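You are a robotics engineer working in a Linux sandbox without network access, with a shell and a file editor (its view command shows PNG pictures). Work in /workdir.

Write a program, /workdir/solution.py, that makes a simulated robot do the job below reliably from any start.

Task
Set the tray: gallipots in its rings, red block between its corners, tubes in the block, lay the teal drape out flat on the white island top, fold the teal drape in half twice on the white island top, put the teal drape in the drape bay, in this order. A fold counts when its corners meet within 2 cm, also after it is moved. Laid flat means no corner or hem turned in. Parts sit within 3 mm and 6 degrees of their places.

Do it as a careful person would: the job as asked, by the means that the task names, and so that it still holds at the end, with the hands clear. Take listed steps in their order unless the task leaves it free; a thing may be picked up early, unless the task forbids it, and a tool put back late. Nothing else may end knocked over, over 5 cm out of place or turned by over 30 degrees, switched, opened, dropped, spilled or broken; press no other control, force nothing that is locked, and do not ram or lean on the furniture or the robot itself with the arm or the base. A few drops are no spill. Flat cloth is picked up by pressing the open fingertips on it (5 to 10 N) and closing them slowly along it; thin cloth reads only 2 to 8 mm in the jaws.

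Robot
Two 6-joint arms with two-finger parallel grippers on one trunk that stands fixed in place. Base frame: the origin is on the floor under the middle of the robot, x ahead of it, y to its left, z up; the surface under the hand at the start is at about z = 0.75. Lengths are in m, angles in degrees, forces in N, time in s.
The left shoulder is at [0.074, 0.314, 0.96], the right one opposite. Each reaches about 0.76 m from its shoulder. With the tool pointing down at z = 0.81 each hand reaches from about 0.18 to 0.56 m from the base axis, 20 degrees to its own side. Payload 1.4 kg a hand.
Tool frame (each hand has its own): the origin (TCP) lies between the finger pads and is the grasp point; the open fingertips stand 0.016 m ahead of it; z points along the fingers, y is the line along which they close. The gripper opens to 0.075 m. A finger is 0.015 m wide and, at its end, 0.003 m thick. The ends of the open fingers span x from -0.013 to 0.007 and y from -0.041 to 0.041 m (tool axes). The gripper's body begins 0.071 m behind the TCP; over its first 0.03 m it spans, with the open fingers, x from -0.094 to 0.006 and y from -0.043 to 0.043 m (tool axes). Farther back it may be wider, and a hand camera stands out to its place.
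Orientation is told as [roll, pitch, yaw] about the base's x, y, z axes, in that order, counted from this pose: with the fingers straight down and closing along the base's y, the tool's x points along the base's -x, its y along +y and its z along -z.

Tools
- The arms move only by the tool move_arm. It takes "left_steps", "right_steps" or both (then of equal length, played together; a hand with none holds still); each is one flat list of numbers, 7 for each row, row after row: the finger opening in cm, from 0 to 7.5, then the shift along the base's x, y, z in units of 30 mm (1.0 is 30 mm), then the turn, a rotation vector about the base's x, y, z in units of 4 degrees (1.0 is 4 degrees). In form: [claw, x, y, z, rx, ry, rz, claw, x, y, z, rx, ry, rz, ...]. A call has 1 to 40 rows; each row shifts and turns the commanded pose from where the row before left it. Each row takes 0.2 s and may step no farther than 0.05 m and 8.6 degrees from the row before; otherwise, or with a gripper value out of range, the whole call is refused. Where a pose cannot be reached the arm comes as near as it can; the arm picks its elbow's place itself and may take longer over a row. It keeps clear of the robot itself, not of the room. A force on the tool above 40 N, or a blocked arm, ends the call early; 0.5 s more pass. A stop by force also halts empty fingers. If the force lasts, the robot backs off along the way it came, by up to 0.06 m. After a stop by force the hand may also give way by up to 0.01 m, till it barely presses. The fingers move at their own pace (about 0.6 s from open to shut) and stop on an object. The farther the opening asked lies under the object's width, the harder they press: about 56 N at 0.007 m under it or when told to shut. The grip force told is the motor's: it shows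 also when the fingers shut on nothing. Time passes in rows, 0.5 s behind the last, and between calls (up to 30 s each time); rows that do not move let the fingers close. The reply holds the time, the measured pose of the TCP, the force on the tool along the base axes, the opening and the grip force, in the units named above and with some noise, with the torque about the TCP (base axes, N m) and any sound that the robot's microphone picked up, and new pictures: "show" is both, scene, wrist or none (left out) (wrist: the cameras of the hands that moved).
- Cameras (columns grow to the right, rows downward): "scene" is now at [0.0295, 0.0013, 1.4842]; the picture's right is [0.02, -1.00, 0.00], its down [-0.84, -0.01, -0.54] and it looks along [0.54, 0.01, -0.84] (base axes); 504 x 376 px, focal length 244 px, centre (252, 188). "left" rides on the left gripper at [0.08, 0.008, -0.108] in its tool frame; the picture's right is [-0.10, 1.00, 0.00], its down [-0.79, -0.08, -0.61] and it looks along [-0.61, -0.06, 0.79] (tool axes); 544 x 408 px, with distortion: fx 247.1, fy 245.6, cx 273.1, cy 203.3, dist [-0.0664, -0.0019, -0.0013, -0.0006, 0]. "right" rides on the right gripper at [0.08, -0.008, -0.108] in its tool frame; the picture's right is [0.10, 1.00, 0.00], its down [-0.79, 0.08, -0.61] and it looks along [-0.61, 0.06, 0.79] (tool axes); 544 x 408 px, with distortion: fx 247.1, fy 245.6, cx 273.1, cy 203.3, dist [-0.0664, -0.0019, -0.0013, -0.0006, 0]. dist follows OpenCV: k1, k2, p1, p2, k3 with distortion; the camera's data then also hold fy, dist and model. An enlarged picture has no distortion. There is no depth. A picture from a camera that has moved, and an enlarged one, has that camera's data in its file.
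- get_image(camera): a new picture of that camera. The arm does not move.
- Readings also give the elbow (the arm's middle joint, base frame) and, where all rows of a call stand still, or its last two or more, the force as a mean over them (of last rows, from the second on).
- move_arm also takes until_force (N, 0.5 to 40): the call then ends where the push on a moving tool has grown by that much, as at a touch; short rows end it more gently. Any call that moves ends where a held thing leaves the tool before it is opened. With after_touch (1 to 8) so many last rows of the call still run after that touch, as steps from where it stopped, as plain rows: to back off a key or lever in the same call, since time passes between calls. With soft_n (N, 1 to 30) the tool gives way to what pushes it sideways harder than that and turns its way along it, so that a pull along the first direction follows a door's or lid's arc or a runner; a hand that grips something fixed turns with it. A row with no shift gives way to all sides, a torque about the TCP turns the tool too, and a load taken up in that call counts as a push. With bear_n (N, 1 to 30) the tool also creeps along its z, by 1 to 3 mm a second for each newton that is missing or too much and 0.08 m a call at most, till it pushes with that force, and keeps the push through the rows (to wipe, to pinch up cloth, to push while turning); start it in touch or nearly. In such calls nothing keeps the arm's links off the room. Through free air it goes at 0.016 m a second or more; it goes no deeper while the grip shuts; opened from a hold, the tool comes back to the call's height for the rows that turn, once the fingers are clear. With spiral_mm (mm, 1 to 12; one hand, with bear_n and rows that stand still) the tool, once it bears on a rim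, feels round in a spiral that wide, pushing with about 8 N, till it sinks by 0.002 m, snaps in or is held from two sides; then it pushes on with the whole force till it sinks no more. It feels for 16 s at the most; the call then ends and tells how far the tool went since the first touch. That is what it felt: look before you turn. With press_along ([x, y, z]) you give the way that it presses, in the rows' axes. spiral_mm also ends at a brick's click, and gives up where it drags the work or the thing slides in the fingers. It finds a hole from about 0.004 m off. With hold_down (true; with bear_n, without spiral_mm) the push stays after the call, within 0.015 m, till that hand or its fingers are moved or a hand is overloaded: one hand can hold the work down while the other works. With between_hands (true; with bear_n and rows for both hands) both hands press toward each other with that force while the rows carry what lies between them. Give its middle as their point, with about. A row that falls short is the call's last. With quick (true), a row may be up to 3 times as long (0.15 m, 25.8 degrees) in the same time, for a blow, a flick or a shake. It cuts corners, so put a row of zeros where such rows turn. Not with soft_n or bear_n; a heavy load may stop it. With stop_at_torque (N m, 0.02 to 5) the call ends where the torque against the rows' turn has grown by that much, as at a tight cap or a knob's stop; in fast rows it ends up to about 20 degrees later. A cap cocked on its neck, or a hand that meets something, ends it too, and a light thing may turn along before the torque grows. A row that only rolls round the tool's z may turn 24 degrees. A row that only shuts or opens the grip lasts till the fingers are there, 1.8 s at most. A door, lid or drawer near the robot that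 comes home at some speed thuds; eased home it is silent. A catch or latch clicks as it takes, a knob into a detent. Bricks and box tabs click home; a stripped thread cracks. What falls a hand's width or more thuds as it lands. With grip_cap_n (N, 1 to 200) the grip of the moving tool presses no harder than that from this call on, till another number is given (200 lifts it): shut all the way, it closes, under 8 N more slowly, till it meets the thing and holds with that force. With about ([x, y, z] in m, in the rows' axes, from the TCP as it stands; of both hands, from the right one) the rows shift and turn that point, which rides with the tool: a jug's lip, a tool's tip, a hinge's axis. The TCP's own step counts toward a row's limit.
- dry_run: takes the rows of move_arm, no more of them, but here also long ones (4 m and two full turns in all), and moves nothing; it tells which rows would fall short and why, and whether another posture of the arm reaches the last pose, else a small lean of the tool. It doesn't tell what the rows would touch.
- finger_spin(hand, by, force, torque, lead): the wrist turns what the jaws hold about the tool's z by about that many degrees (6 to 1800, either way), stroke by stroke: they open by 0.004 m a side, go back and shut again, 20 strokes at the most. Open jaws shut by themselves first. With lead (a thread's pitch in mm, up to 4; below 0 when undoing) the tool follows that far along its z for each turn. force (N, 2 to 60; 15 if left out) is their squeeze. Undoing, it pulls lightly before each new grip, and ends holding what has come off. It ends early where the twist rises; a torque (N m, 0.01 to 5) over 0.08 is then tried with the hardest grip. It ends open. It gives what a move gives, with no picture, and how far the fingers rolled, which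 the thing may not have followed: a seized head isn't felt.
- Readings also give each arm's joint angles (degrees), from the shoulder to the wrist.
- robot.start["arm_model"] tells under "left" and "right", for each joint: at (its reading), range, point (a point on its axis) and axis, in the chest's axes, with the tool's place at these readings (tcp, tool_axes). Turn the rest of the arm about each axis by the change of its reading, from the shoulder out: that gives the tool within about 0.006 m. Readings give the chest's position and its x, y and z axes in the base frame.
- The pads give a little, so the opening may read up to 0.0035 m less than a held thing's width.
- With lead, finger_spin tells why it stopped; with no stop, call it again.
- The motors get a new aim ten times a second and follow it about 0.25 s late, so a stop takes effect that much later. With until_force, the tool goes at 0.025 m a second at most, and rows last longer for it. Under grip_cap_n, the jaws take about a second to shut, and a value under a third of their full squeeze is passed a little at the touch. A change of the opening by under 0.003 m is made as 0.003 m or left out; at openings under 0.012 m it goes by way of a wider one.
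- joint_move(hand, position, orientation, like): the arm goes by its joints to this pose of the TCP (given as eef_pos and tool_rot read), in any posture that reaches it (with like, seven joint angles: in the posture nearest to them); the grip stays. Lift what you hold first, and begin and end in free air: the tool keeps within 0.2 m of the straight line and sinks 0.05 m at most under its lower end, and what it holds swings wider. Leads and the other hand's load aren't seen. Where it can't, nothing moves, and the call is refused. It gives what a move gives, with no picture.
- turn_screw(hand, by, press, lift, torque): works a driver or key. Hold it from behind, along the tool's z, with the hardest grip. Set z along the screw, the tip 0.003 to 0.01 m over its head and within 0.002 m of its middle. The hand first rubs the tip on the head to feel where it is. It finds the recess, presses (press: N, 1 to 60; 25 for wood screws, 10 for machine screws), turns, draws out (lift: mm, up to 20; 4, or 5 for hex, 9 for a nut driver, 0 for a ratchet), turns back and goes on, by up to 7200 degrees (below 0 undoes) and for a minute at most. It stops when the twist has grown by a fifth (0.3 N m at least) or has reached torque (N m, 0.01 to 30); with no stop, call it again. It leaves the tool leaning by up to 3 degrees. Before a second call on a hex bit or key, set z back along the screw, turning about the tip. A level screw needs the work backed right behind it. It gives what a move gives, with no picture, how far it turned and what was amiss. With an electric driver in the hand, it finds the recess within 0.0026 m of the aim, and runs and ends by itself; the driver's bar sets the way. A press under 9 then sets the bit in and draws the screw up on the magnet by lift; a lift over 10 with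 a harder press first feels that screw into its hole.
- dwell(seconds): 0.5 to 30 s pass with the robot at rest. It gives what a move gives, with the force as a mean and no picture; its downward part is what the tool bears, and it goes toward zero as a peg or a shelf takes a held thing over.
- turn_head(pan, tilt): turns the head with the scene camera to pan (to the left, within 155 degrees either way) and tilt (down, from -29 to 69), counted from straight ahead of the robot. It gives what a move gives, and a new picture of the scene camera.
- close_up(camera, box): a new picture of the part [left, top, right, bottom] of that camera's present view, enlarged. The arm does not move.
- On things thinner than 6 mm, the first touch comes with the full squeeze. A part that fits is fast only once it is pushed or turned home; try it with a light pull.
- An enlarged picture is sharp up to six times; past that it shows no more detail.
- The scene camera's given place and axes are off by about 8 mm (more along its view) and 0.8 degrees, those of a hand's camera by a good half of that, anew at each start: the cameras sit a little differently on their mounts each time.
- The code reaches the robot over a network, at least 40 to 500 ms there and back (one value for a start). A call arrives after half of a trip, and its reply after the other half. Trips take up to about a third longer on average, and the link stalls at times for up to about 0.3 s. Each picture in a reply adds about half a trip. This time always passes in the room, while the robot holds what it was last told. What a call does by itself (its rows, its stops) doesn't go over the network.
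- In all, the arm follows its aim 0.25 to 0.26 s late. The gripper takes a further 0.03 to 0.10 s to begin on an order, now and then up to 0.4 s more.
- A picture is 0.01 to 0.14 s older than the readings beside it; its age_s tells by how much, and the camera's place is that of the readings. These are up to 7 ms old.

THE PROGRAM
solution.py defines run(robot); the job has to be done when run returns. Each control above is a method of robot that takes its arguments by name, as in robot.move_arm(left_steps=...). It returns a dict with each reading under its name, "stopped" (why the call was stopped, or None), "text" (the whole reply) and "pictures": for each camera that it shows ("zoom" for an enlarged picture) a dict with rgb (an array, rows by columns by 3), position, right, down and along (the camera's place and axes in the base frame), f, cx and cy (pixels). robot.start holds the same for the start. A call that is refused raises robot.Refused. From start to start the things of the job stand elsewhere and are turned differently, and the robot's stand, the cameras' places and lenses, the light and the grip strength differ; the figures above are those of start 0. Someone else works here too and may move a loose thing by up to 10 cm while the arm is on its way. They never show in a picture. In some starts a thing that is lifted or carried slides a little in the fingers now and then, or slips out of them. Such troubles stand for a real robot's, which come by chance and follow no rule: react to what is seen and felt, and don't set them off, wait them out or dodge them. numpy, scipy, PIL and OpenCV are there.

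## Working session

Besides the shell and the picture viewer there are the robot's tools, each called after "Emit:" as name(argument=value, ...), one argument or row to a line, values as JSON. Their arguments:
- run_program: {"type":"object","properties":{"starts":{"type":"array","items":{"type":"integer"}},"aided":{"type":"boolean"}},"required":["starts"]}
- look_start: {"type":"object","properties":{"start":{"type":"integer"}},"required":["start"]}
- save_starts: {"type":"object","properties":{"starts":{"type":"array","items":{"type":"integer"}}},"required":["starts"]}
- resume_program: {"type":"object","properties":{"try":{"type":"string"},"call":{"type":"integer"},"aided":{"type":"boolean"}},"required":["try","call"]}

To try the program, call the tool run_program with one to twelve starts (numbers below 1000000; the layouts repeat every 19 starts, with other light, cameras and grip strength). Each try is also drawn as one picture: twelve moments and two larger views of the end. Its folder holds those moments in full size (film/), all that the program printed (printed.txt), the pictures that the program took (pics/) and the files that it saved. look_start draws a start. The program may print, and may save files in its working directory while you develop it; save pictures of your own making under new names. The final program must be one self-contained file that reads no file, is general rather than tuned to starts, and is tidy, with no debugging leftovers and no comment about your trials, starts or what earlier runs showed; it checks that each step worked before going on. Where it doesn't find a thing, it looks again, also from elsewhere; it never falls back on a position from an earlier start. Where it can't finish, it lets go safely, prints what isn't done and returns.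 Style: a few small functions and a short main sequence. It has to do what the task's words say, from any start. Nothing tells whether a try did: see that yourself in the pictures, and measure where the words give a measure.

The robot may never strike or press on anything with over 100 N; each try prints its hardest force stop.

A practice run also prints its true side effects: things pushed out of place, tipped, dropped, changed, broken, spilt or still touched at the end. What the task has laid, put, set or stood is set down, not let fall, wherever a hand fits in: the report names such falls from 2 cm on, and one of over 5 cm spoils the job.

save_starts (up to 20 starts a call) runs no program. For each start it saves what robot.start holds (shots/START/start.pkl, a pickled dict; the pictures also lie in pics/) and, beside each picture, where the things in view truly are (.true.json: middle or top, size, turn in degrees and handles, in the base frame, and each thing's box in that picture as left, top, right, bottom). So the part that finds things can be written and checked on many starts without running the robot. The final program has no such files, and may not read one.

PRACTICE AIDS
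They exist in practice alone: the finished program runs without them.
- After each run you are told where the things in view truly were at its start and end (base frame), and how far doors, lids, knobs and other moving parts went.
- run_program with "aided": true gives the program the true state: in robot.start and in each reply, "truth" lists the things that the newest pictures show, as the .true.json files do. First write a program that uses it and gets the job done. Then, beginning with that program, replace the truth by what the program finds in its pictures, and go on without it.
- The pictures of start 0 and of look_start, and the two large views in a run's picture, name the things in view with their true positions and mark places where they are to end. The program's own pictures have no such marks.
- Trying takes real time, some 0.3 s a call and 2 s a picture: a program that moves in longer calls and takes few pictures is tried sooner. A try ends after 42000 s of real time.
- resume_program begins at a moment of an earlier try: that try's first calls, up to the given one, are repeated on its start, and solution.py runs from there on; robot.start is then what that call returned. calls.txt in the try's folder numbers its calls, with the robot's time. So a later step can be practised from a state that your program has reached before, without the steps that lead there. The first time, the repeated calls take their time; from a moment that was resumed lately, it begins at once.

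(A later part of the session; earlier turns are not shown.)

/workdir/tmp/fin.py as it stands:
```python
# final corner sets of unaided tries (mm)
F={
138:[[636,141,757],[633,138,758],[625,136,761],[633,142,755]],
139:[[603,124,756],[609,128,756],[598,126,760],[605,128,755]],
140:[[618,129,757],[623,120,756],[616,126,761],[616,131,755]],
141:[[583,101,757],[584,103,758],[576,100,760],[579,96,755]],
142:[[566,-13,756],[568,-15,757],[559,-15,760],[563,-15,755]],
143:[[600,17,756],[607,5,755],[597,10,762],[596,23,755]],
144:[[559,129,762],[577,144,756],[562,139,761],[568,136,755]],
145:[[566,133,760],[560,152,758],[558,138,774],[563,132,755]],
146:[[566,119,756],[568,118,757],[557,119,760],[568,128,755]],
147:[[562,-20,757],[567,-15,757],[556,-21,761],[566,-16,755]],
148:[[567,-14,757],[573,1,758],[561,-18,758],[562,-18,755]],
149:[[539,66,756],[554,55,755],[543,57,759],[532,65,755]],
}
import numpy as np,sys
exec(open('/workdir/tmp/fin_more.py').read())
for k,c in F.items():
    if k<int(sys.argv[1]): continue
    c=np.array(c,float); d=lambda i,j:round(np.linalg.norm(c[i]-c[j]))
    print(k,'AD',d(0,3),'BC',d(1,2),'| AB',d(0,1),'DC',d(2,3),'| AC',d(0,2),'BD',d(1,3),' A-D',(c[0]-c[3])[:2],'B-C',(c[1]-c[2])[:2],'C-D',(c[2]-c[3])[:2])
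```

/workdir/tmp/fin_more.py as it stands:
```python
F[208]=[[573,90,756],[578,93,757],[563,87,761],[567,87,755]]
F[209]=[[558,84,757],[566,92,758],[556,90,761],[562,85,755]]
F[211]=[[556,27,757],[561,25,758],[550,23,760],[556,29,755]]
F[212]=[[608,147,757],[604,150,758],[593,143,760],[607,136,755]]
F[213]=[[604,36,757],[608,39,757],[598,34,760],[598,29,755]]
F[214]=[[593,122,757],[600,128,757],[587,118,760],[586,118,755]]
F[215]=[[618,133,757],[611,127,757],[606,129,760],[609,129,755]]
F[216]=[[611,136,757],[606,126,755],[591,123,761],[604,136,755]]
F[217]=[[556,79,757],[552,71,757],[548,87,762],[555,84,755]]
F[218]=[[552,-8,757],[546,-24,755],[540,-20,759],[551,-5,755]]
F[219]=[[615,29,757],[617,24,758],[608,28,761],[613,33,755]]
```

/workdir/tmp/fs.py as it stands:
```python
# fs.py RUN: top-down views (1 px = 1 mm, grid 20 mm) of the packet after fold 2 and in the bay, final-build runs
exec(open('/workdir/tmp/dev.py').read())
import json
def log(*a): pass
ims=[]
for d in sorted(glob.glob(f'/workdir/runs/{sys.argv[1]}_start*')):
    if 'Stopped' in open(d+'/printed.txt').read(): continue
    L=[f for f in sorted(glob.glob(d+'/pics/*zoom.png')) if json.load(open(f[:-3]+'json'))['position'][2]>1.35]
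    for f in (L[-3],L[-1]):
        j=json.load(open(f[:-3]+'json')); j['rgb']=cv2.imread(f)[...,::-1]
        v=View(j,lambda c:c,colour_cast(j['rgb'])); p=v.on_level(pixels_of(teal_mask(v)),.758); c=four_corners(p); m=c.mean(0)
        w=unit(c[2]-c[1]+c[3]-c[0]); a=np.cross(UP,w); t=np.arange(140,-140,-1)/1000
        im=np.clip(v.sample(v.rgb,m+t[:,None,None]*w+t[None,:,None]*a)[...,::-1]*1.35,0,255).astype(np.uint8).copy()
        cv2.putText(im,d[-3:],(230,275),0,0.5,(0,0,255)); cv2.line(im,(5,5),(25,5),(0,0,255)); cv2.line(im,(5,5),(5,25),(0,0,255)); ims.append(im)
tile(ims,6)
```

Emit:
run_program(
  starts=[220,221,222,223,224,225,226,227,228,229,230,231],
)

```text
start 220: the program ran to its end; ended at 699 s after 407 calls; force stops 0; side effects: none; picture: runs/167_start220/film.png
truly, at the start (base frame, m): steel gallipot middle [0.26, 0.421, 0.765], turned 161.0 degrees; steel gallipot middle [0.35, 0.411, 0.765], turned -94.0 degrees; red tube block middle [0.465, 0.419, 0.764], turned 109.0 degrees; flushing tube middle [0.581, 0.422, 0.794], turned -111.0 degrees; flushing tube middle [0.623, 0.407, 0.794], turned -111.0 degrees; teal drape middle [0.469, -0.171, 0.756], its own corners [[0.376, -0.021, 0.751], [0.332, -0.371, 0.751], [0.543, -0.3, 0.751], [0.587, 0.035, 0.751]], 47% lying open; white island top top [0.475, -0.115, 0.75], turned -90.0 degrees; drape bay top [0.486, 0.23, 0.754], turned -90.0 degrees; transfer tray middle [0.428, 0.23, 0.76], turned -90.0 degrees; white tube stand middle [0.602, 0.414, 0.763], turned -111.0 degrees; island labels drawer middle [0.36, 0.165, 0.617], slid to 0.0 (shut 0.0, open 0.361)
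truly, at the end (base frame, m): steel gallipot middle [0.3, 0.318, 0.77], turned 132.0 degrees; steel gallipot middle [0.299, 0.248, 0.769], turned -114.0 degrees; red tube block middle [0.299, 0.155, 0.768], turned 90.0 degrees; flushing tube middle [0.299, 0.138, 0.799], turned -171.0 degrees; flushing tube middle [0.3, 0.17, 0.799], turned 168.0 degrees; teal drape middle [0.486, 0.234, 0.76], its own corners [[0.573, 0.132, 0.757], [0.577, 0.135, 0.757], [0.563, 0.131, 0.76], [0.569, 0.136, 0.755]], 25% lying open; white island top top [0.475, -0.115, 0.75], turned -90.0 degrees; drape bay top [0.486, 0.23, 0.754], turned -90.0 degrees; yellow carry incubator lid middle [0.329, -0.855, 0.913], turned to -0.0 degrees (shut 0.0, open 95.0); island denuding drawer middle [0.36, -0.445, 0.617], slid to 0.0 (shut 0.0, open 0.361); yellow carry incubator middle [0.34, -0.855, 0.838], turned 90.0 degrees; yellow carry incubator power switch middle [0.472, -0.793, 0.807], turned to -11.0 degrees (shut -11.0, open 11.0); yellow carry incubator latch middle [0.447, -0.855, 0.933], turned to 0.0 degrees (shut 0.0, open 90.0); transfer tray middle [0.428, 0.23, 0.76], turned -90.0 degrees
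truly, parts that move: island labels drawer slides from 0 (shut) to 361 (open) mm: 0 at the start, 0 to 0 on the way, 0 at the end; island denuding drawer slides from 0 (shut) to 361 (open) mm: 0 at the start, 0 to 0 on the way, 0 at the end; yellow carry incubator lid turns from 0 (shut) to 95 (open) degrees: -0 at the start, -0 to -0 on the way, -0 at the end; yellow carry incubator latch turns from 0 (shut) to 90 (open) degrees: 0 at the start, 0 to 0 on the way, 0 at the end; island tissue drawer slides from 0 (shut) to 361 (open) mm: 0 at the start, 0 to 0 on the way, 0 at the end; island fourth cable flap turns from 0 (shut) to 95 (open) degrees: -0 at the start, -0 to -0 on the way, -0 at the end; island blocks drawer slides from 0 (shut) to 361 (open) mm: 0 at the start, 0 to 0 on the way, 0 at the end; island third cable flap turns from 0 (shut) to 95 (open) degrees: -0 at the start, -0 to -0 on the way, -0 at the end

start 221: the program ran to its end; ended at 613 s after 405 calls; force stops 0; side effects: none; picture: runs/167_start221/film.png
truly, at the start (base frame, m): steel gallipot middle [0.283, 0.428, 0.765], turned 62.0 degrees; steel gallipot middle [0.395, 0.436, 0.765], turned -93.0 degrees; red tube block middle [0.462, 0.448, 0.764], turned -90.0 degrees; flushing tube middle [0.583, 0.406, 0.794], turned -89.0 degrees; flushing tube middle [0.627, 0.407, 0.794], turned -89.0 degrees; teal drape middle [0.436, -0.18, 0.756], its own corners [[0.328, -0.041, 0.751], [0.319, -0.394, 0.751], [0.522, -0.301, 0.751], [0.532, 0.036, 0.751]], 48% lying open; white island top top [0.475, -0.115, 0.75], turned -90.0 degrees; drape bay top [0.486, 0.23, 0.754], turned -90.0 degrees; transfer tray middle [0.428, 0.23, 0.76], turned -90.0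 degrees; white tube stand middle [0.605, 0.406, 0.763], turned -89.0 degrees; island labels drawer middle [0.36, 0.165, 0.617], slid to 0.0 (shut 0.0, open 0.361)
truly, at the end (base frame, m): steel gallipot middle [0.3, 0.247, 0.769], turned 31.0 degrees; steel gallipot middle [0.301, 0.318, 0.769], turned -116.0 degrees; red tube block middle [0.299, 0.155, 0.768], turned -90.0 degrees; flushing tube middle [0.3, 0.14, 0.799], turned -149.0 degrees; flushing tube middle [0.299, 0.172, 0.799], turned -150.0 degrees; teal drape middle [0.486, 0.237, 0.762], its own corners [[0.567, 0.128, 0.759], [0.575, 0.145, 0.758], [0.561, 0.138, 0.763], [0.57, 0.131, 0.755]], 24% lying open; white island top top [0.475, -0.115, 0.75], turned -90.0 degrees; drape bay top [0.486, 0.23, 0.754], turned -90.0 degrees; yellow carry incubator lid middle [0.329, -0.855, 0.913], turned to -0.0 degrees (shut 0.0, open 95.0); island denuding drawer middle [0.36, -0.445, 0.617], slid to 0.0 (shut 0.0, open 0.361); yellow carry incubator middle [0.34, -0.855, 0.838], turned 90.0 degrees; yellow carry incubator power switch middle [0.472, -0.793, 0.807], turned to -11.0 degrees (shut -11.0, open 11.0); transfer tray middle [0.428, 0.23, 0.76], turned -90.0 degrees; yellow carry incubator latch middle [0.447, -0.855, 0.933], turned to 0.0 degrees (shut 0.0, open 90.0)
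truly, parts that move: island labels drawer slides from 0 (shut) to 361 (open) mm: 0 at the start, 0 to 0 on the way, 0 at the end; island denuding drawer slides from 0 (shut) to 361 (open) mm: 0 at the start, 0 to 0 on the way, 0 at the end; yellow carry incubator lid turns from 0 (shut) to 95 (open) degrees: -0 at the start, -0 to -0 on the way, -0 at the end; yellow carry incubator latch turns from 0 (shut) to 90 (open) degrees: 0 at the start, 0 to 0 on the way, 0 at the end; island tissue drawer slides from 0 (shut) to 361 (open) mm: 0 at the start, 0 to 0 on the way, 0 at the end; island fourth cable flap turns from 0 (shut) to 95 (open) degrees: -0 at the start, -0 to -0 on the way, -0 at the end; island blocks drawer slides from 0 (shut) to 361 (open) mm: 0 at the start, 0 to 0 on the way, 0 at the end; island third cable flap turns from 0 (shut) to 95 (open) degrees: -0 at the start, -0 to -0 on the way, -0 at the end

start 222: the program ran to its end; ended at 695 s after 410 calls; force stops 0; side effects: none; picture: runs/167_start222/film.png
truly, at the start (base frame, m): steel gallipot middle [0.247, 0.454, 0.765], turned 100.0 degrees; steel gallipot middle [0.361, 0.408, 0.765], turned -108.0 degrees; red tube block middle [0.432, 0.428, 0.764], turned -86.0 degrees; flushing tube middle [0.516, 0.416, 0.794], turned -62.0 degrees; flushing tube middle [0.555, 0.437, 0.794], turned -62.0 degrees; teal drape middle [0.36, -0.146, 0.756], its own corners [[0.237, -0.018, 0.751], [0.267, -0.37, 0.751], [0.458, -0.257, 0.751], [0.432, 0.08, 0.751]], 47% lying open; white island top top [0.475, -0.115, 0.75], turned -90.0 degrees; drape bay top [0.486, 0.23, 0.754], turned -90.0 degrees; transfer tray middle [0.428, 0.23, 0.76], turned -90.0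 degrees; island labels drawer middle [0.36, 0.165, 0.617], slid to 0.0 (shut 0.0, open 0.361); white tube stand middle [0.535, 0.427, 0.763], turned -62.0 degrees
truly, at the end (base frame, m): steel gallipot middle [0.299, 0.318, 0.769], turned 63.0 degrees; steel gallipot middle [0.299, 0.248, 0.769], turned -127.0 degrees; red tube block middle [0.299, 0.156, 0.768], turned -90.0 degrees; flushing tube middle [0.3, 0.14, 0.799], turned -125.0 degrees; flushing tube middle [0.299, 0.172, 0.799], turned -127.0 degrees; teal drape middle [0.477, 0.228, 0.761], its own corners [[0.552, 0.118, 0.756], [0.555, 0.12, 0.757], [0.546, 0.121, 0.76], [0.553, 0.127, 0.755]], 24% lying open; white island top top [0.475, -0.115, 0.75], turned -90.0 degrees; drape bay top [0.486, 0.23, 0.754], turned -90.0 degrees; yellow carry incubator lid middle [0.329, -0.855, 0.913], turned to -0.0 degrees (shut 0.0, open 95.0); island denuding drawer middle [0.36, -0.445, 0.617], slid to 0.0 (shut 0.0, open 0.361); yellow carry incubator middle [0.34, -0.855, 0.838], turned 90.0 degrees; yellow carry incubator power switch middle [0.472, -0.793, 0.807], turned to -11.0 degrees (shut -11.0, open 11.0); yellow carry incubator latch middle [0.447, -0.855, 0.933], turned to 0.0 degrees (shut 0.0, open 90.0); white tube stand middle [0.533, 0.426, 0.763], turned -62.0 degrees; transfer tray middle [0.428, 0.23, 0.76], turned -90.0 degrees
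truly, parts that move: island labels drawer slides from 0 (shut) to 361 (open) mm: 0 at the start, 0 to 0 on the way, 0 at the end; island denuding drawer slides from 0 (shut) to 361 (open) mm: 0 at the start, 0 to 0 on the way, 0 at the end; yellow carry incubator lid turns from 0 (shut) to 95 (open) degrees: -0 at the start, -0 to -0 on the way, -0 at the end; yellow carry incubator latch turns from 0 (shut) to 90 (open) degrees: 0 at the start, 0 to 0 on the way, 0 at the end; island tissue drawer slides from 0 (shut) to 361 (open) mm: 0 at the start, 0 to 0 on the way, 0 at the end; island blocks drawer slides from 0 (shut) to 361 (open) mm: 0 at the start, 0 to 0 on the way, 0 at the end; island fourth cable flap turns from 0 (shut) to 95 (open) degrees: -0 at the start, -0 to -0 on the way, -0 at the end; island third cable flap turns from 0 (shut) to 95 (open) degrees: -0 at the start, -0 to -0 on the way, -0 at the end

start 223: the program ran to its end; ended at 790 s after 458 calls; force stops 0; side effects: none; picture: runs/167_start223/film.png
truly, at the start (base frame, m): steel gallipot middle [0.297, 0.261, 0.765], turned -72.0 degrees; steel gallipot middle [0.381, 0.255, 0.765], turned 105.0 degrees; red tube block middle [0.491, 0.275, 0.764], turned -83.0 degrees; flushing tube middle [0.564, 0.294, 0.794], turned -93.0 degrees; flushing tube middle [0.608, 0.292, 0.794], turned -93.0 degrees; teal drape middle [0.379, -0.332, 0.756], its own corners [[0.26, -0.202, 0.751], [0.279, -0.554, 0.751], [0.473, -0.445, 0.751], [0.458, -0.109, 0.751]], 47% lying open; white island top top [0.475, -0.265, 0.75], turned -90.0 degrees; drape bay top [0.486, 0.08, 0.754], turned -90.0 degrees; transfer tray middle [0.428, 0.08, 0.76], turned -90.0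 degrees; island labels drawer middle [0.36, 0.015, 0.617], slid to 0.0 (shut 0.0, open 0.361); white tube stand middle [0.586, 0.293, 0.763], turned -93.0 degrees
truly, at the end (base frame, m): steel gallipot middle [0.301, 0.098, 0.769], turned -63.0 degrees; steel gallipot middle [0.3, 0.169, 0.769], turned 113.0 degrees; red tube block middle [0.3, 0.004, 0.768], turned -91.0 degrees; flushing tube middle [0.3, -0.011, 0.799], turned -147.0 degrees; flushing tube middle [0.3, 0.02, 0.799], turned -142.0 degrees; teal drape middle [0.477, 0.081, 0.762], its own corners [[0.554, -0.028, 0.756], [0.555, -0.023, 0.758], [0.542, -0.031, 0.76], [0.555, -0.026, 0.755]], 23% lying open; white island top top [0.475, -0.265, 0.75], turned -90.0 degrees; drape bay top [0.486, 0.08, 0.754], turned -90.0 degrees; island denuding drawer middle [0.36, -0.595, 0.617], slid to 0.0 (shut 0.0, open 0.361)
truly, parts that move: island labels drawer slides from 0 (shut) to 361 (open) mm: 0 at the start, 0 to 0 on the way, 0 at the end; island denuding drawer slides from 0 (shut) to 361 (open) mm: 0 at the start, 0 to 0 on the way, 0 at the end; island tissue drawer slides from 0 (shut) to 361 (open) mm: 0 at the start, 0 to 0 on the way, 0 at the end; island blocks drawer slides from 0 (shut) to 361 (open) mm: 0 at the start, 0 to 0 on the way, 0 at the end; island fourth cable flap turns from 0 (shut) to 95 (open) degrees: -0 at the start, -0 to -0 on the way, -0 at the end; island third cable flap turns from 0 (shut) to 95 (open) degrees: -0 at the start, -0 to -0 on the way, -0 at the end

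start 224: the program ran to its end; ended at 723 s after 417 calls; force stops 0; side effects: none; picture: runs/167_start224/film.png
truly, at the start (base frame, m): steel gallipot middle [0.284, 0.257, 0.765], turned -91.0 degrees; steel gallipot middle [0.36, 0.287, 0.765], turned 32.0 degrees; red tube block middle [0.437, 0.266, 0.764], turned -104.0 degrees; flushing tube middle [0.498, 0.283, 0.794], turned -99.0 degrees; flushing tube middle [0.542, 0.276, 0.794], turned -99.0 degrees; teal drape middle [0.414, -0.339, 0.756], its own corners [[0.265, -0.245, 0.751], [0.379, -0.579, 0.751], [0.537, -0.422, 0.751], [0.43, -0.102, 0.751]], 48% lying open; white island top top [0.475, -0.265, 0.75], turned -90.0 degrees; drape bay top [0.486, 0.08, 0.754], turned -90.0 degrees; transfer tray middle [0.428, 0.08, 0.76], turned -90.0 degrees; island labels drawer middle [0.36, 0.015, 0.617], slid to 0.0 (shut 0.0, open 0.361); white tube stand middle [0.52, 0.279, 0.763], turned -99.0 degrees
truly, at the end (base frame, m): steel gallipot middle [0.3, 0.099, 0.769], turned -80.0 degrees; steel gallipot middle [0.301, 0.168, 0.769], turned 28.0 degrees; red tube block middle [0.3, 0.005, 0.768], turned -89.0 degrees; flushing tube middle [0.298, -0.013, 0.799], turned -146.0 degrees; flushing tube middle [0.3, 0.021, 0.799], turned -146.0 degrees; teal drape middle [0.487, 0.094, 0.763], its own corners [[0.582, -0.003, 0.756], [0.581, 0.007, 0.758], [0.57, -0.002, 0.76], [0.583, 0.0, 0.755]], 23% lying open; white island top top [0.475, -0.265, 0.75], turned -90.0 degrees; drape bay top [0.486, 0.08, 0.754], turned -90.0 degrees; island denuding drawer middle [0.36, -0.595, 0.617], slid to 0.0 (shut 0.0, open 0.361)
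truly, parts that move: island labels drawer slides from 0 (shut) to 361 (open) mm: 0 at the start, 0 to 0 on the way, 0 at the end; island denuding drawer slides from 0 (shut) to 361 (open) mm: 0 at the start, 0 to 0 on the way, 0 at the end; island blocks drawer slides from 0 (shut) to 361 (open) mm: 0 at the start, 0 to 0 on the way, 0 at the end; island third cable flap turns from 0 (shut) to 95 (open) degrees: -0 at the start, -0 to -0 on the way, -0 at the end; island fourth cable flap turns from 0 (shut) to 95 (open) degrees: -0 at the start, -0 to -0 on the way, -0 at the end

start 225: the program ran to its end; ended at 699 s after 408 calls; force stops 0; side effects: none; picture: runs/167_start225/film.png
truly, at the start (base frame, m): steel gallipot middle [0.262, 0.363, 0.765], turned -61.0 degrees; steel gallipot middle [0.371, 0.385, 0.765], turned -90.0 degrees; red tube block middle [0.444, 0.384, 0.764], turned -98.0 degrees; flushing tube middle [0.533, 0.353, 0.794], turned -83.0 degrees; flushing tube middle [0.577, 0.358, 0.794], turned -83.0 degrees; teal drape middle [0.407, -0.274, 0.756], its own corners [[0.333, -0.114, 0.751], [0.246, -0.456, 0.751], [0.464, -0.411, 0.751], [0.549, -0.084, 0.751]], 48% lying open; white island top top [0.475, -0.165, 0.75], turned -90.0 degrees; drape bay top [0.486, 0.18, 0.754], turned -90.0 degrees; transfer tray middle [0.428, 0.18, 0.76], turned -90.0 degrees; island labels drawer middle [0.36, 0.115, 0.617], slid to 0.0 (shut 0.0, open 0.361); white tube stand middle [0.555, 0.356, 0.763], turned -83.0 degrees
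truly, at the end (base frame, m): steel gallipot middle [0.3, 0.198, 0.77], turned -76.0 degrees; steel gallipot middle [0.3, 0.268, 0.77], turned -104.0 degrees; red tube block middle [0.299, 0.106, 0.768], turned -89.0 degrees; flushing tube middle [0.3, 0.09, 0.799], turned -139.0 degrees; flushing tube middle [0.299, 0.122, 0.799], turned -140.0 degrees; teal drape middle [0.478, 0.19, 0.76], its own corners [[0.561, 0.088, 0.756], [0.565, 0.087, 0.757], [0.558, 0.087, 0.76], [0.552, 0.086, 0.755]], 25% lying open; white island top top [0.475, -0.165, 0.75], turned -90.0 degrees; drape bay top [0.486, 0.18, 0.754], turned -90.0 degrees; island denuding drawer middle [0.36, -0.495, 0.617], slid to 0.0 (shut 0.0, open 0.361); yellow carry incubator lid middle [0.329, -0.905, 0.913], turned to -0.0 degrees (shut 0.0, open 95.0); yellow carry incubator middle [0.34, -0.905, 0.838], turned 90.0 degrees; yellow carry incubator power switch middle [0.472, -0.843, 0.807], turned to -11.0 degrees (shut -11.0, open 11.0)
truly, parts that move: island labels drawer slides from 0 (shut) to 361 (open) mm: 0 at the start, 0 to 0 on the way, 0 at the end; island denuding drawer slides from 0 (shut) to 361 (open) mm: 0 at the start, 0 to 0 on the way, 0 at the end; yellow carry incubator lid turns from 0 (shut) to 95 (open) degrees: -0 at the start, -0 to -0 on the way, -0 at the end; island tissue drawer slides from 0 (shut) to 361 (open) mm: 0 at the start, 0 to 0 on the way, 0 at the end; island fourth cable flap turns from 0 (shut) to 95 (open) degrees: -0 at the start, -0 to -0 on the way, -0 at the end; island blocks drawer slides from 0 (shut) to 361 (open) mm: 0 at the start, 0 to 0 on the way, 0 at the end; island third cable flap turns from 0 (shut) to 95 (open) degrees: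 -0 at the start, -0 to -0 on the way, -0 at the end; yellow carry incubator power switch turns from -11 (shut) to 11 (open) degrees: -11 at the start, -11 to -11 on the way, -11 at the end

start 226: the program ran to its end; ended at 691 s after 417 calls; force stops 0; side effects: none; picture: runs/167_start226/film.png
truly, at the start (base frame, m): steel gallipot middle [0.27, 0.384, 0.765], turned -102.0 degrees; steel gallipot middle [0.338, 0.396, 0.765], turned 77.0 degrees; red tube block middle [0.433, 0.363, 0.764], turned -89.0 degrees; flushing tube middle [0.504, 0.361, 0.794], turned -74.0 degrees; flushing tube middle [0.546, 0.373, 0.794], turned -74.0 degrees; teal drape middle [0.376, -0.252, 0.756], its own corners [[0.3, -0.092, 0.751], [0.216, -0.435, 0.751], [0.434, -0.387, 0.751], [0.516, -0.061, 0.751]], 48% lying open; white island top top [0.475, -0.165, 0.75], turned -90.0 degrees; drape bay top [0.486, 0.18, 0.754], turned -90.0 degrees; transfer tray middle [0.428, 0.18, 0.76], turned -90.0 degrees; island labels drawer middle [0.36, 0.115, 0.617], slid to 0.0 (shut 0.0, open 0.361); white tube stand middle [0.525, 0.367, 0.763], turned -74.0 degrees
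truly, at the end (base frame, m): steel gallipot middle [0.299, 0.198, 0.769], turned -124.0 degrees; steel gallipot middle [0.3, 0.269, 0.769], turned 57.0 degrees; red tube block middle [0.3, 0.104, 0.768], turned -90.0 degrees; flushing tube middle [0.301, 0.089, 0.799], turned -130.0 degrees; flushing tube middle [0.3, 0.12, 0.799], turned -132.0 degrees; teal drape middle [0.486, 0.185, 0.76], its own corners [[0.57, 0.084, 0.757], [0.575, 0.083, 0.758], [0.566, 0.086, 0.76], [0.567, 0.086, 0.755]], 25% lying open; white island top top [0.475, -0.165, 0.75], turned -90.0 degrees; drape bay top [0.486, 0.18, 0.754], turned -90.0 degrees; island denuding drawer middle [0.36, -0.495, 0.617], slid to 0.0 (shut 0.0, open 0.361); yellow carry incubator lid middle [0.329, -0.905, 0.913], turned to -0.0 degrees (shut 0.0, open 95.0); white tube stand middle [0.523, 0.367, 0.763], turned -74.0 degrees; yellow carry incubator middle [0.34, -0.905, 0.838], turned 90.0 degrees
truly, parts that move: island labels drawer slides from 0 (shut) to 361 (open) mm: 0 at the start, 0 to 0 on the way, 0 at the end; island denuding drawer slides from 0 (shut) to 361 (open) mm: 0 at the start, 0 to 0 on the way, 0 at the end; yellow carry incubator lid turns from 0 (shut) to 95 (open) degrees: -0 at the start, -0 to -0 on the way, -0 at the end; island tissue drawer slides from 0 (shut) to 361 (open) mm: 0 at the start, 0 to 0 on the way, 0 at the end; island blocks drawer slides from 0 (shut) to 361 (open) mm: 0 at the start, 0 to 0 on the way, 0 at the end; island fourth cable flap turns from 0 (shut) to 95 (open) degrees: -0 at the start, -0 to -0 on the way, -0 at the end; island third cable flap turns from 0 (shut) to 95 (open) degrees: -0 at the start, -0 to -0 on the way, -0 at the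 end

start 227: the program ran to its end; ended at 764 s after 544 calls; force stops 0; side effects: none; picture: runs/167_start227/film.png
truly, at the start (base frame, m): steel gallipot middle [0.264, 0.394, 0.765], turned 2.0 degrees; steel gallipot middle [0.339, 0.383, 0.765], turned -96.0 degrees; red tube block middle [0.463, 0.364, 0.764], turned -113.0 degrees; flushing tube middle [0.559, 0.379, 0.794], turned -73.0 degrees; flushing tube middle [0.601, 0.392, 0.794], turned -73.0 degrees; teal drape middle [0.411, -0.253, 0.756], its own corners [[0.267, -0.152, 0.751], [0.363, -0.491, 0.751], [0.529, -0.342, 0.751], [0.439, -0.018, 0.751]], 48% lying open; white island top top [0.475, -0.165, 0.75], turned -90.0 degrees; drape bay top [0.486, 0.18, 0.754], turned -90.0 degrees; transfer tray middle [0.428, 0.18, 0.76], turned -90.0 degrees; island labels drawer middle [0.36, 0.115, 0.617], slid to 0.0 (shut 0.0, open 0.361); white tube stand middle [0.58, 0.386, 0.763], turned -73.0 degrees
truly, at the end (base frame, m): steel gallipot middle [0.299, 0.268, 0.769], turned -21.0 degrees; steel gallipot middle [0.3, 0.198, 0.769], turned -111.0 degrees; red tube block middle [0.3, 0.106, 0.768], turned -90.0 degrees; flushing tube middle [0.3, 0.09, 0.799], turned -134.0 degrees; flushing tube middle [0.3, 0.122, 0.799], turned -130.0 degrees; teal drape middle [0.475, 0.182, 0.76], its own corners [[0.56, 0.075, 0.758], [0.564, 0.086, 0.758], [0.551, 0.085, 0.761], [0.549, 0.073, 0.755]], 25% lying open; white island top top [0.475, -0.165, 0.75], turned -90.0 degrees; drape bay top [0.486, 0.18, 0.754], turned -90.0 degrees; island denuding drawer middle [0.36, -0.495, 0.617], slid to 0.0 (shut 0.0, open 0.361); yellow carry incubator lid middle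 [0.329, -0.905, 0.913], turned to -0.0 degrees (shut 0.0, open 95.0); yellow carry incubator middle [0.34, -0.905, 0.838], turned 90.0 degrees
truly, parts that move: island labels drawer slides from 0 (shut) to 361 (open) mm: 0 at the start, 0 to 0 on the way, 0 at the end; island denuding drawer slides from 0 (shut) to 361 (open) mm: 0 at the start, 0 to 0 on the way, 0 at the end; yellow carry incubator lid turns from 0 (shut) to 95 (open) degrees: -0 at the start, -0 to -0 on the way, -0 at the end; island tissue drawer slides from 0 (shut) to 361 (open) mm: 0 at the start, 0 to 0 on the way, 0 at the end; island blocks drawer slides from 0 (shut) to 361 (open) mm: 0 at the start, 0 to 0 on the way, 0 at the end; island third cable flap turns from 0 (shut) to 95 (open) degrees: -0 at the start, -0 to -0 on the way, -0 at the end; island fourth cable flap turns from 0 (shut) to 95 (open) degrees: -0 at the start, -0 to -0 on the way, -0 at the end

start 228: the program ran to its end; ended at 663 s after 402 calls; force stops 0; side effects: none; picture: runs/167_start228/film.png
truly, at the start (base frame, m): steel gallipot middle [0.287, 0.375, 0.765], turned -32.0 degrees; steel gallipot middle [0.36, 0.375, 0.765], turned -90.0 degrees; red tube block middle [0.425, 0.362, 0.764], turned -100.0 degrees; flushing tube middle [0.519, 0.37, 0.794], turned -107.0 degrees; flushing tube middle [0.561, 0.357, 0.794], turned -107.0 degrees; teal drape middle [0.434, -0.245, 0.756], its own corners [[0.354, -0.088, 0.751], [0.28, -0.433, 0.751], [0.496, -0.38, 0.751], [0.569, -0.05, 0.751]], 48% lying open; white island top top [0.475, -0.165, 0.75], turned -90.0 degrees; drape bay top [0.486, 0.18, 0.754], turned -90.0 degrees; transfer tray middle [0.428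, 0.18, 0.76], turned -90.0 degrees; island labels drawer middle [0.36, 0.115, 0.617], slid to 0.0 (shut 0.0, open 0.361); white tube stand middle [0.54, 0.363, 0.763], turned -107.0 degrees
truly, at the end (base frame, m): steel gallipot middle [0.3, 0.199, 0.769], turned -50.0 degrees; steel gallipot middle [0.3, 0.268, 0.769], turned -105.0 degrees; red tube block middle [0.3, 0.106, 0.768], turned -90.0 degrees; flushing tube middle [0.3, 0.091, 0.799], turned -166.0 degrees; flushing tube middle [0.3, 0.122, 0.799], turned -163.0 degrees; teal drape middle [0.478, 0.185, 0.76], its own corners [[0.553, 0.08, 0.756], [0.557, 0.079, 0.758], [0.548, 0.08, 0.761], [0.552, 0.079, 0.755]], 25% lying open; white island top top [0.475, -0.165, 0.75], turned -90.0 degrees; drape bay top [0.486, 0.18, 0.754], turned -90.0 degrees; island denuding drawer middle [0.36, -0.495, 0.617], slid to 0.0 (shut 0.0, open 0.361); yellow carry incubator lid middle [0.329, -0.905, 0.913], turned to -0.0 degrees (shut 0.0, open 95.0); yellow carry incubator middle [0.34, -0.905, 0.838], turned 90.0 degrees; white tube stand middle [0.539, 0.363, 0.763], turned -107.0 degrees
truly, parts that move: island labels drawer slides from 0 (shut) to 361 (open) mm: 0 at the start, 0 to 0 on the way, 0 at the end; island denuding drawer slides from 0 (shut) to 361 (open) mm: 0 at the start, 0 to 0 on the way, 0 at the end; yellow carry incubator lid turns from 0 (shut) to 95 (open) degrees: -0 at the start, -0 to -0 on the way, -0 at the end; island tissue drawer slides from 0 (shut) to 361 (open) mm: 0 at the start, 0 to 0 on the way, 0 at the end; island fourth cable flap turns from 0 (shut) to 95 (open) degrees: -0 at the start, -0 to -0 on the way, -0 at the end; island blocks drawer slides from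 0 (shut) to 361 (open) mm: 0 at the start, 0 to 0 on the way, 0 at the end; yellow carry incubator power switch turns from -11 (shut) to 11 (open) degrees: -11 at the start, -11 to -11 on the way, -11 at the end; island third cable flap turns from 0 (shut) to 95 (open) degrees: -0 at the start, -0 to -0 on the way, -0 at the end

start 229: the program ran to its end; ended at 710 s after 411 calls; force stops 0; side effects: none; picture: runs/167_start229/film.png
truly, at the start (base frame, m): steel gallipot middle [0.282, 0.377, 0.765], turned 84.0 degrees; steel gallipot middle [0.344, 0.351, 0.765], turned -84.0 degrees; red tube block middle [0.429, 0.376, 0.764], turned -93.0 degrees; flushing tube middle [0.496, 0.386, 0.794], turned -88.0 degrees; flushing tube middle [0.54, 0.387, 0.794], turned -88.0 degrees; teal drape middle [0.413, -0.225, 0.756], its own corners [[0.325, -0.072, 0.751], [0.269, -0.42, 0.751], [0.482, -0.356, 0.751], [0.538, -0.023, 0.752]], 47% lying open; white island top top [0.475, -0.165, 0.75], turned -90.0 degrees; drape bay top [0.486, 0.18, 0.754], turned -90.0 degrees; transfer tray middle [0.428, 0.18, 0.76], turned -90.0 degrees; white tube stand middle [0.518, 0.387, 0.763], turned -88.0 degrees; island labels drawer middle [0.36, 0.115, 0.617], slid to 0.0 (shut 0.0, open 0.361)
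truly, at the end (base frame, m): steel gallipot middle [0.299, 0.268, 0.769], turned 65.0 degrees; steel gallipot middle [0.3, 0.197, 0.769], turned -118.0 degrees; red tube block middle [0.301, 0.105, 0.768], turned -90.0 degrees; flushing tube middle [0.301, 0.09, 0.799], turned -148.0 degrees; flushing tube middle [0.301, 0.121, 0.799], turned -148.0 degrees; teal drape middle [0.481, 0.185, 0.76], its own corners [[0.562, 0.078, 0.757], [0.568, 0.084, 0.757], [0.556, 0.082, 0.76], [0.554, 0.08, 0.755]], 25% lying open; white island top top [0.475, -0.165, 0.75], turned -90.0 degrees; drape bay top [0.486, 0.18, 0.754], turned -90.0 degrees; island denuding drawer middle [0.36, -0.495, 0.617], slid to 0.0 (shut 0.0, open 0.361); yellow carry incubator lid middle [0.329, -0.905, 0.913], turned to -0.0 degrees (shut 0.0, open 95.0); white tube stand middle [0.517, 0.387, 0.763], turned -88.0 degrees; yellow carry incubator middle [0.34, -0.905, 0.838], turned 90.0 degrees; yellow carry incubator power switch middle [0.472, -0.843, 0.807], turned to -11.0 degrees (shut -11.0, open 11.0)
truly, parts that move: island labels drawer slides from 0 (shut) to 361 (open) mm: 0 at the start, 0 to 0 on the way, 0 at the end; island denuding drawer slides from 0 (shut) to 361 (open) mm: 0 at the start, 0 to 0 on the way, 0 at the end; yellow carry incubator lid turns from 0 (shut) to 95 (open) degrees: -0 at the start, -0 to -0 on the way, -0 at the end; island tissue drawer slides from 0 (shut) to 361 (open) mm: 0 at the start, 0 to 0 on the way, 0 at the end; island blocks drawer slides from 0 (shut) to 361 (open) mm: 0 at the start, 0 to 0 on the way, 0 at the end; island fourth cable flap turns from 0 (shut) to 95 (open) degrees: -0 at the start, -0 to -0 on the way, -0 at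 the end; island third cable flap turns from 0 (shut) to 95 (open) degrees: -0 at the start, -0 to -0 on the way, -0 at the end; yellow carry incubator power switch turns from -11 (shut) to 11 (open) degrees: -11 at the start, -11 to -11 on the way, -11 at the end

start 230: the program ran to its end; ended at 733 s after 411 calls; force stops 0; side effects: none; picture: runs/167_start230/film.png
truly, at the start (base frame, m): steel gallipot middle [0.286, 0.352, 0.765], turned -104.0 degrees; steel gallipot middle [0.37, 0.327, 0.765], turned -84.0 degrees; red tube block middle [0.484, 0.326, 0.764], turned -111.0 degrees; flushing tube middle [0.573, 0.314, 0.794], turned -62.0 degrees; flushing tube middle [0.612, 0.335, 0.794], turned -62.0 degrees; teal drape middle [0.353, -0.274, 0.756], its own corners [[0.236, -0.142, 0.751], [0.249, -0.494, 0.751], [0.446, -0.39, 0.751], [0.435, -0.053, 0.751]], 48% lying open; white island top top [0.475, -0.215, 0.75], turned -90.0 degrees; drape bay top [0.486, 0.13, 0.754], turned -90.0 degrees; transfer tray middle [0.428, 0.13, 0.76], turned -90.0 degrees; island labels drawer middle [0.36, 0.065, 0.617], slid to 0.0 (shut 0.0, open 0.361); white tube stand middle [0.593, 0.324, 0.763], turned -62.0 degrees
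truly, at the end (base frame, m): steel gallipot middle [0.299, 0.219, 0.769], turned -116.0 degrees; steel gallipot middle [0.3, 0.149, 0.769], turned -88.0 degrees; red tube block middle [0.3, 0.056, 0.768], turned -91.0 degrees; flushing tube middle [0.3, 0.04, 0.799], turned -113.0 degrees; flushing tube middle [0.3, 0.072, 0.799], turned -110.0 degrees; teal drape middle [0.48, 0.142, 0.76], its own corners [[0.56, 0.037, 0.756], [0.564, 0.038, 0.757], [0.553, 0.04, 0.76], [0.557, 0.036, 0.755]], 26% lying open; white island top top [0.475, -0.215, 0.75], turned -90.0 degrees; drape bay top [0.486, 0.13, 0.754], turned -90.0 degrees; island denuding drawer middle [0.36, -0.545, 0.617], slid to 0.0 (shut 0.0, open 0.361)
truly, parts that move: island labels drawer slides from 0 (shut) to 361 (open) mm: 0 at the start, 0 to 0 on the way, 0 at the end; island denuding drawer slides from 0 (shut) to 361 (open) mm: 0 at the start, 0 to 0 on the way, 0 at the end; yellow carry incubator lid turns from 0 (shut) to 95 (open) degrees: -0 at the start, -0 to -0 on the way, -0 at the end; island tissue drawer slides from 0 (shut) to 361 (open) mm: 0 at the start, 0 to 0 on the way, 0 at the end; island blocks drawer slides from 0 (shut) to 361 (open) mm: 0 at the start, 0 to 0 on the way, 0 at the end; island fourth cable flap turns from 0 (shut) to 95 (open) degrees: -0 at the start, -0 to -0 on the way, -0 at the end; island third cable flap turns from 0 (shut) to 95 (open) degrees: -0 at the start, -0 to -0 on the way, -0 at the end

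start 231: the program ran to its end; ended at 655 s after 425 calls; force stops 0; side effects: none; picture: runs/167_start231/film.png
truly, at the start (base frame, m): steel gallipot middle [0.314, 0.423, 0.765], turned 122.0 degrees; steel gallipot middle [0.399, 0.449, 0.765], turned -63.0 degrees; red tube block middle [0.531, 0.421, 0.764], turned -99.0 degrees; flushing tube middle [0.629, 0.447, 0.794], turned -86.0 degrees; flushing tube middle [0.673, 0.45, 0.794], turned -86.0 degrees; teal drape middle [0.429, -0.178, 0.756], its own corners [[0.363, -0.015, 0.751], [0.259, -0.352, 0.751], [0.479, -0.318, 0.751], [0.58, 0.004, 0.751]], 47% lying open; white island top top [0.525, -0.115, 0.75], turned -90.0 degrees; drape bay top [0.536, 0.23, 0.754], turned -90.0 degrees; transfer tray middle [0.478, 0.23, 0.76], turned -90.0 degrees; island labels drawer middle [0.41, 0.165, 0.617], slid to 0.0 (shut 0.0, open 0.361)
truly, at the end (base frame, m): steel gallipot middle [0.351, 0.318, 0.769], turned 86.0 degrees; steel gallipot middle [0.351, 0.248, 0.769], turned -88.0 degrees; red tube block middle [0.35, 0.156, 0.768], turned -90.0 degrees; flushing tube middle [0.35, 0.14, 0.799], turned -151.0 degrees; flushing tube middle [0.35, 0.171, 0.799], turned -145.0 degrees; teal drape middle [0.525, 0.241, 0.761], its own corners [[0.606, 0.137, 0.757], [0.613, 0.145, 0.757], [0.546, 0.147, 0.774], [0.605, 0.131, 0.755]], 25% lying open; white island top top [0.525, -0.115, 0.75], turned -90.0 degrees; drape bay top [0.536, 0.23, 0.754], turned -90.0 degrees; yellow carry incubator lid middle [0.379, -0.855, 0.913], turned to -0.0 degrees (shut 0.0, open 95.0); yellow carry incubator middle [0.39, -0.855, 0.838], turned 90.0 degrees; island denuding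 drawer middle [0.41, -0.445, 0.617], slid to 0.0 (shut 0.0, open 0.361); yellow carry incubator power switch middle [0.522, -0.793, 0.807], turned to -11.0 degrees (shut -11.0, open 11.0); yellow carry incubator latch middle [0.497, -0.855, 0.933], turned to 0.0 degrees (shut 0.0, open 90.0); transfer tray middle [0.478, 0.23, 0.76], turned -90.0 degrees
truly, parts that move: island labels drawer slides from 0 (shut) to 361 (open) mm: 0 at the start, 0 to 0 on the way, 0 at the end; island denuding drawer slides from 0 (shut) to 361 (open) mm: 0 at the start, 0 to 0 on the way, 0 at the end; yellow carry incubator lid turns from 0 (shut) to 95 (open) degrees: -0 at the start, -0 to -0 on the way, -0 at the end; island tissue drawer slides from 0 (shut) to 361 (open) mm: 0 at the start, 0 to 0 on the way, 0 at the end; yellow carry incubator latch turns from 0 (shut) to 90 (open) degrees: 0 at the start, 0 to 0 on the way, 0 at the end; island blocks drawer slides from 0 (shut) to 361 (open) mm: 0 at the start, 0 to 0 on the way, 0 at the end; yellow carry incubator power switch turns from -11 (shut) to 11 (open) degrees: -11 at the start, -11 to -11 on the way, -11 at the end; island fourth cable flap turns from 0 (shut) to 95 (open) degrees: -0 at the start, -0 to -0 on the way, -0 at the end
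```

```bash
cd /workdir && tail -3 tmp/fin_more.py && cat >> tmp/fin_more.py <<'E'
F[220]=[573,132,757,577,135,757,563,131,760,569,136,755]
F[221]=[567,128,759,575,145,758,561,138,763,570,131,755]
F[222]=[552,118,756,555,120,757,546,121,760,553,127,755]
F[223]=[554,-28,756,555,-23,758,542,-31,760,555,-26,755]
F[224]=[582,-3,756,581,7,758,570,-2,760,583,0,755]
F[225]=[561,88,756,565,87,757,558,87,760,552,86,755]
F[226]=[570,84,757,575,83,758,566,86,760,567,86,755]
F[227]=[560,75,758,564,86,758,551,85,761,549,73,755]
F[228]=[553,80,756,557,79,758,548,80,761,552,79,755]
F[229]=[562,78,757,568,84,757,556,82,760,554,80,755]
F[230]=[560,37,756,564,38,757,553,40,760,557,36,755]
F[231]=[606,137,757,613,145,757,546,147,774,605,131,755]
E
cat tmp/fin.py | tail -12; python3 tmp/fin.py 220; tail -n 3 runs/167_start*/printed.txt; python3 tmp/fs.py 167
```

```text
F[217]=[[556,79,757],[552,71,757],[548,87,762],[555,84,755]]
F[218]=[[552,-8,757],[546,-24,755],[540,-20,759],[551,-5,755]]
F[219]=[[615,29,757],[617,24,758],[608,28,761],[613,33,755]]
145:[[566,133,760],[560,152,758],[558,138,774],[563,132,755]],
146:[[566,119,756],[568,118,757],[557,119,760],[568,128,755]],
147:[[562,-20,757],[567,-15,757],[556,-21,761],[566,-16,755]],
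148:[[567,-14,757],[573,1,758],[561,-18,758],[562,-18,755]],
149:[[539,66,756],[554,55,755],[543,57,759],[532,65,755]],
}
import numpy as np,sys
exec(open('/workdir/tmp/fin_more.py').read())
for k,c in F.items():
    if k<int(sys.argv[1]): continue
    c=np.array(c,float); d=lambda i,j:round(np.linalg.norm(c[i]-c[j]))
    print(k,'AD',d(0,3),'BC',d(1,2),'| AB',d(0,1),'DC',d(2,3),'| AC',d(0,2),'BD',d(1,3),' A-D',(c[0]-c[3])[:2],'B-C',(c[1]-c[2])[:2],'C-D',(c[2]-c[3])[:2])
==> runs/167_start220/printed.txt <==

==> runs/167_start221/printed.txt <==

==> runs/167_start222/printed.txt <==

==> runs/167_start223/printed.txt <==

==> runs/167_start224/printed.txt <==

==> runs/167_start225/printed.txt <==

==> runs/167_start226/printed.txt <==

==> runs/167_start227/printed.txt <==

==> runs/167_start228/printed.txt <==

==> runs/167_start229/printed.txt <==

==> runs/167_start230/printed.txt <==

==> runs/167_start231/printed.txt <==Traceback (most recent call last):
  File "/workdir/tmp/fin.py", line 21, in <module>
    print(k,'AD',d(0,3),'BC',d(1,2),'| AB',d(0,1),'DC',d(2,3),'| AC',d(0,2),'BD',d(1,3),' A-D',(c[0]-c[3])[:2],'B-C',(c[1]-c[2])[:2],'C-D',(c[2]-c[3])[:2])
                                                                                               ~~~~~~~~~~~^^^^
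IndexError: invalid index to scalar variable.
```

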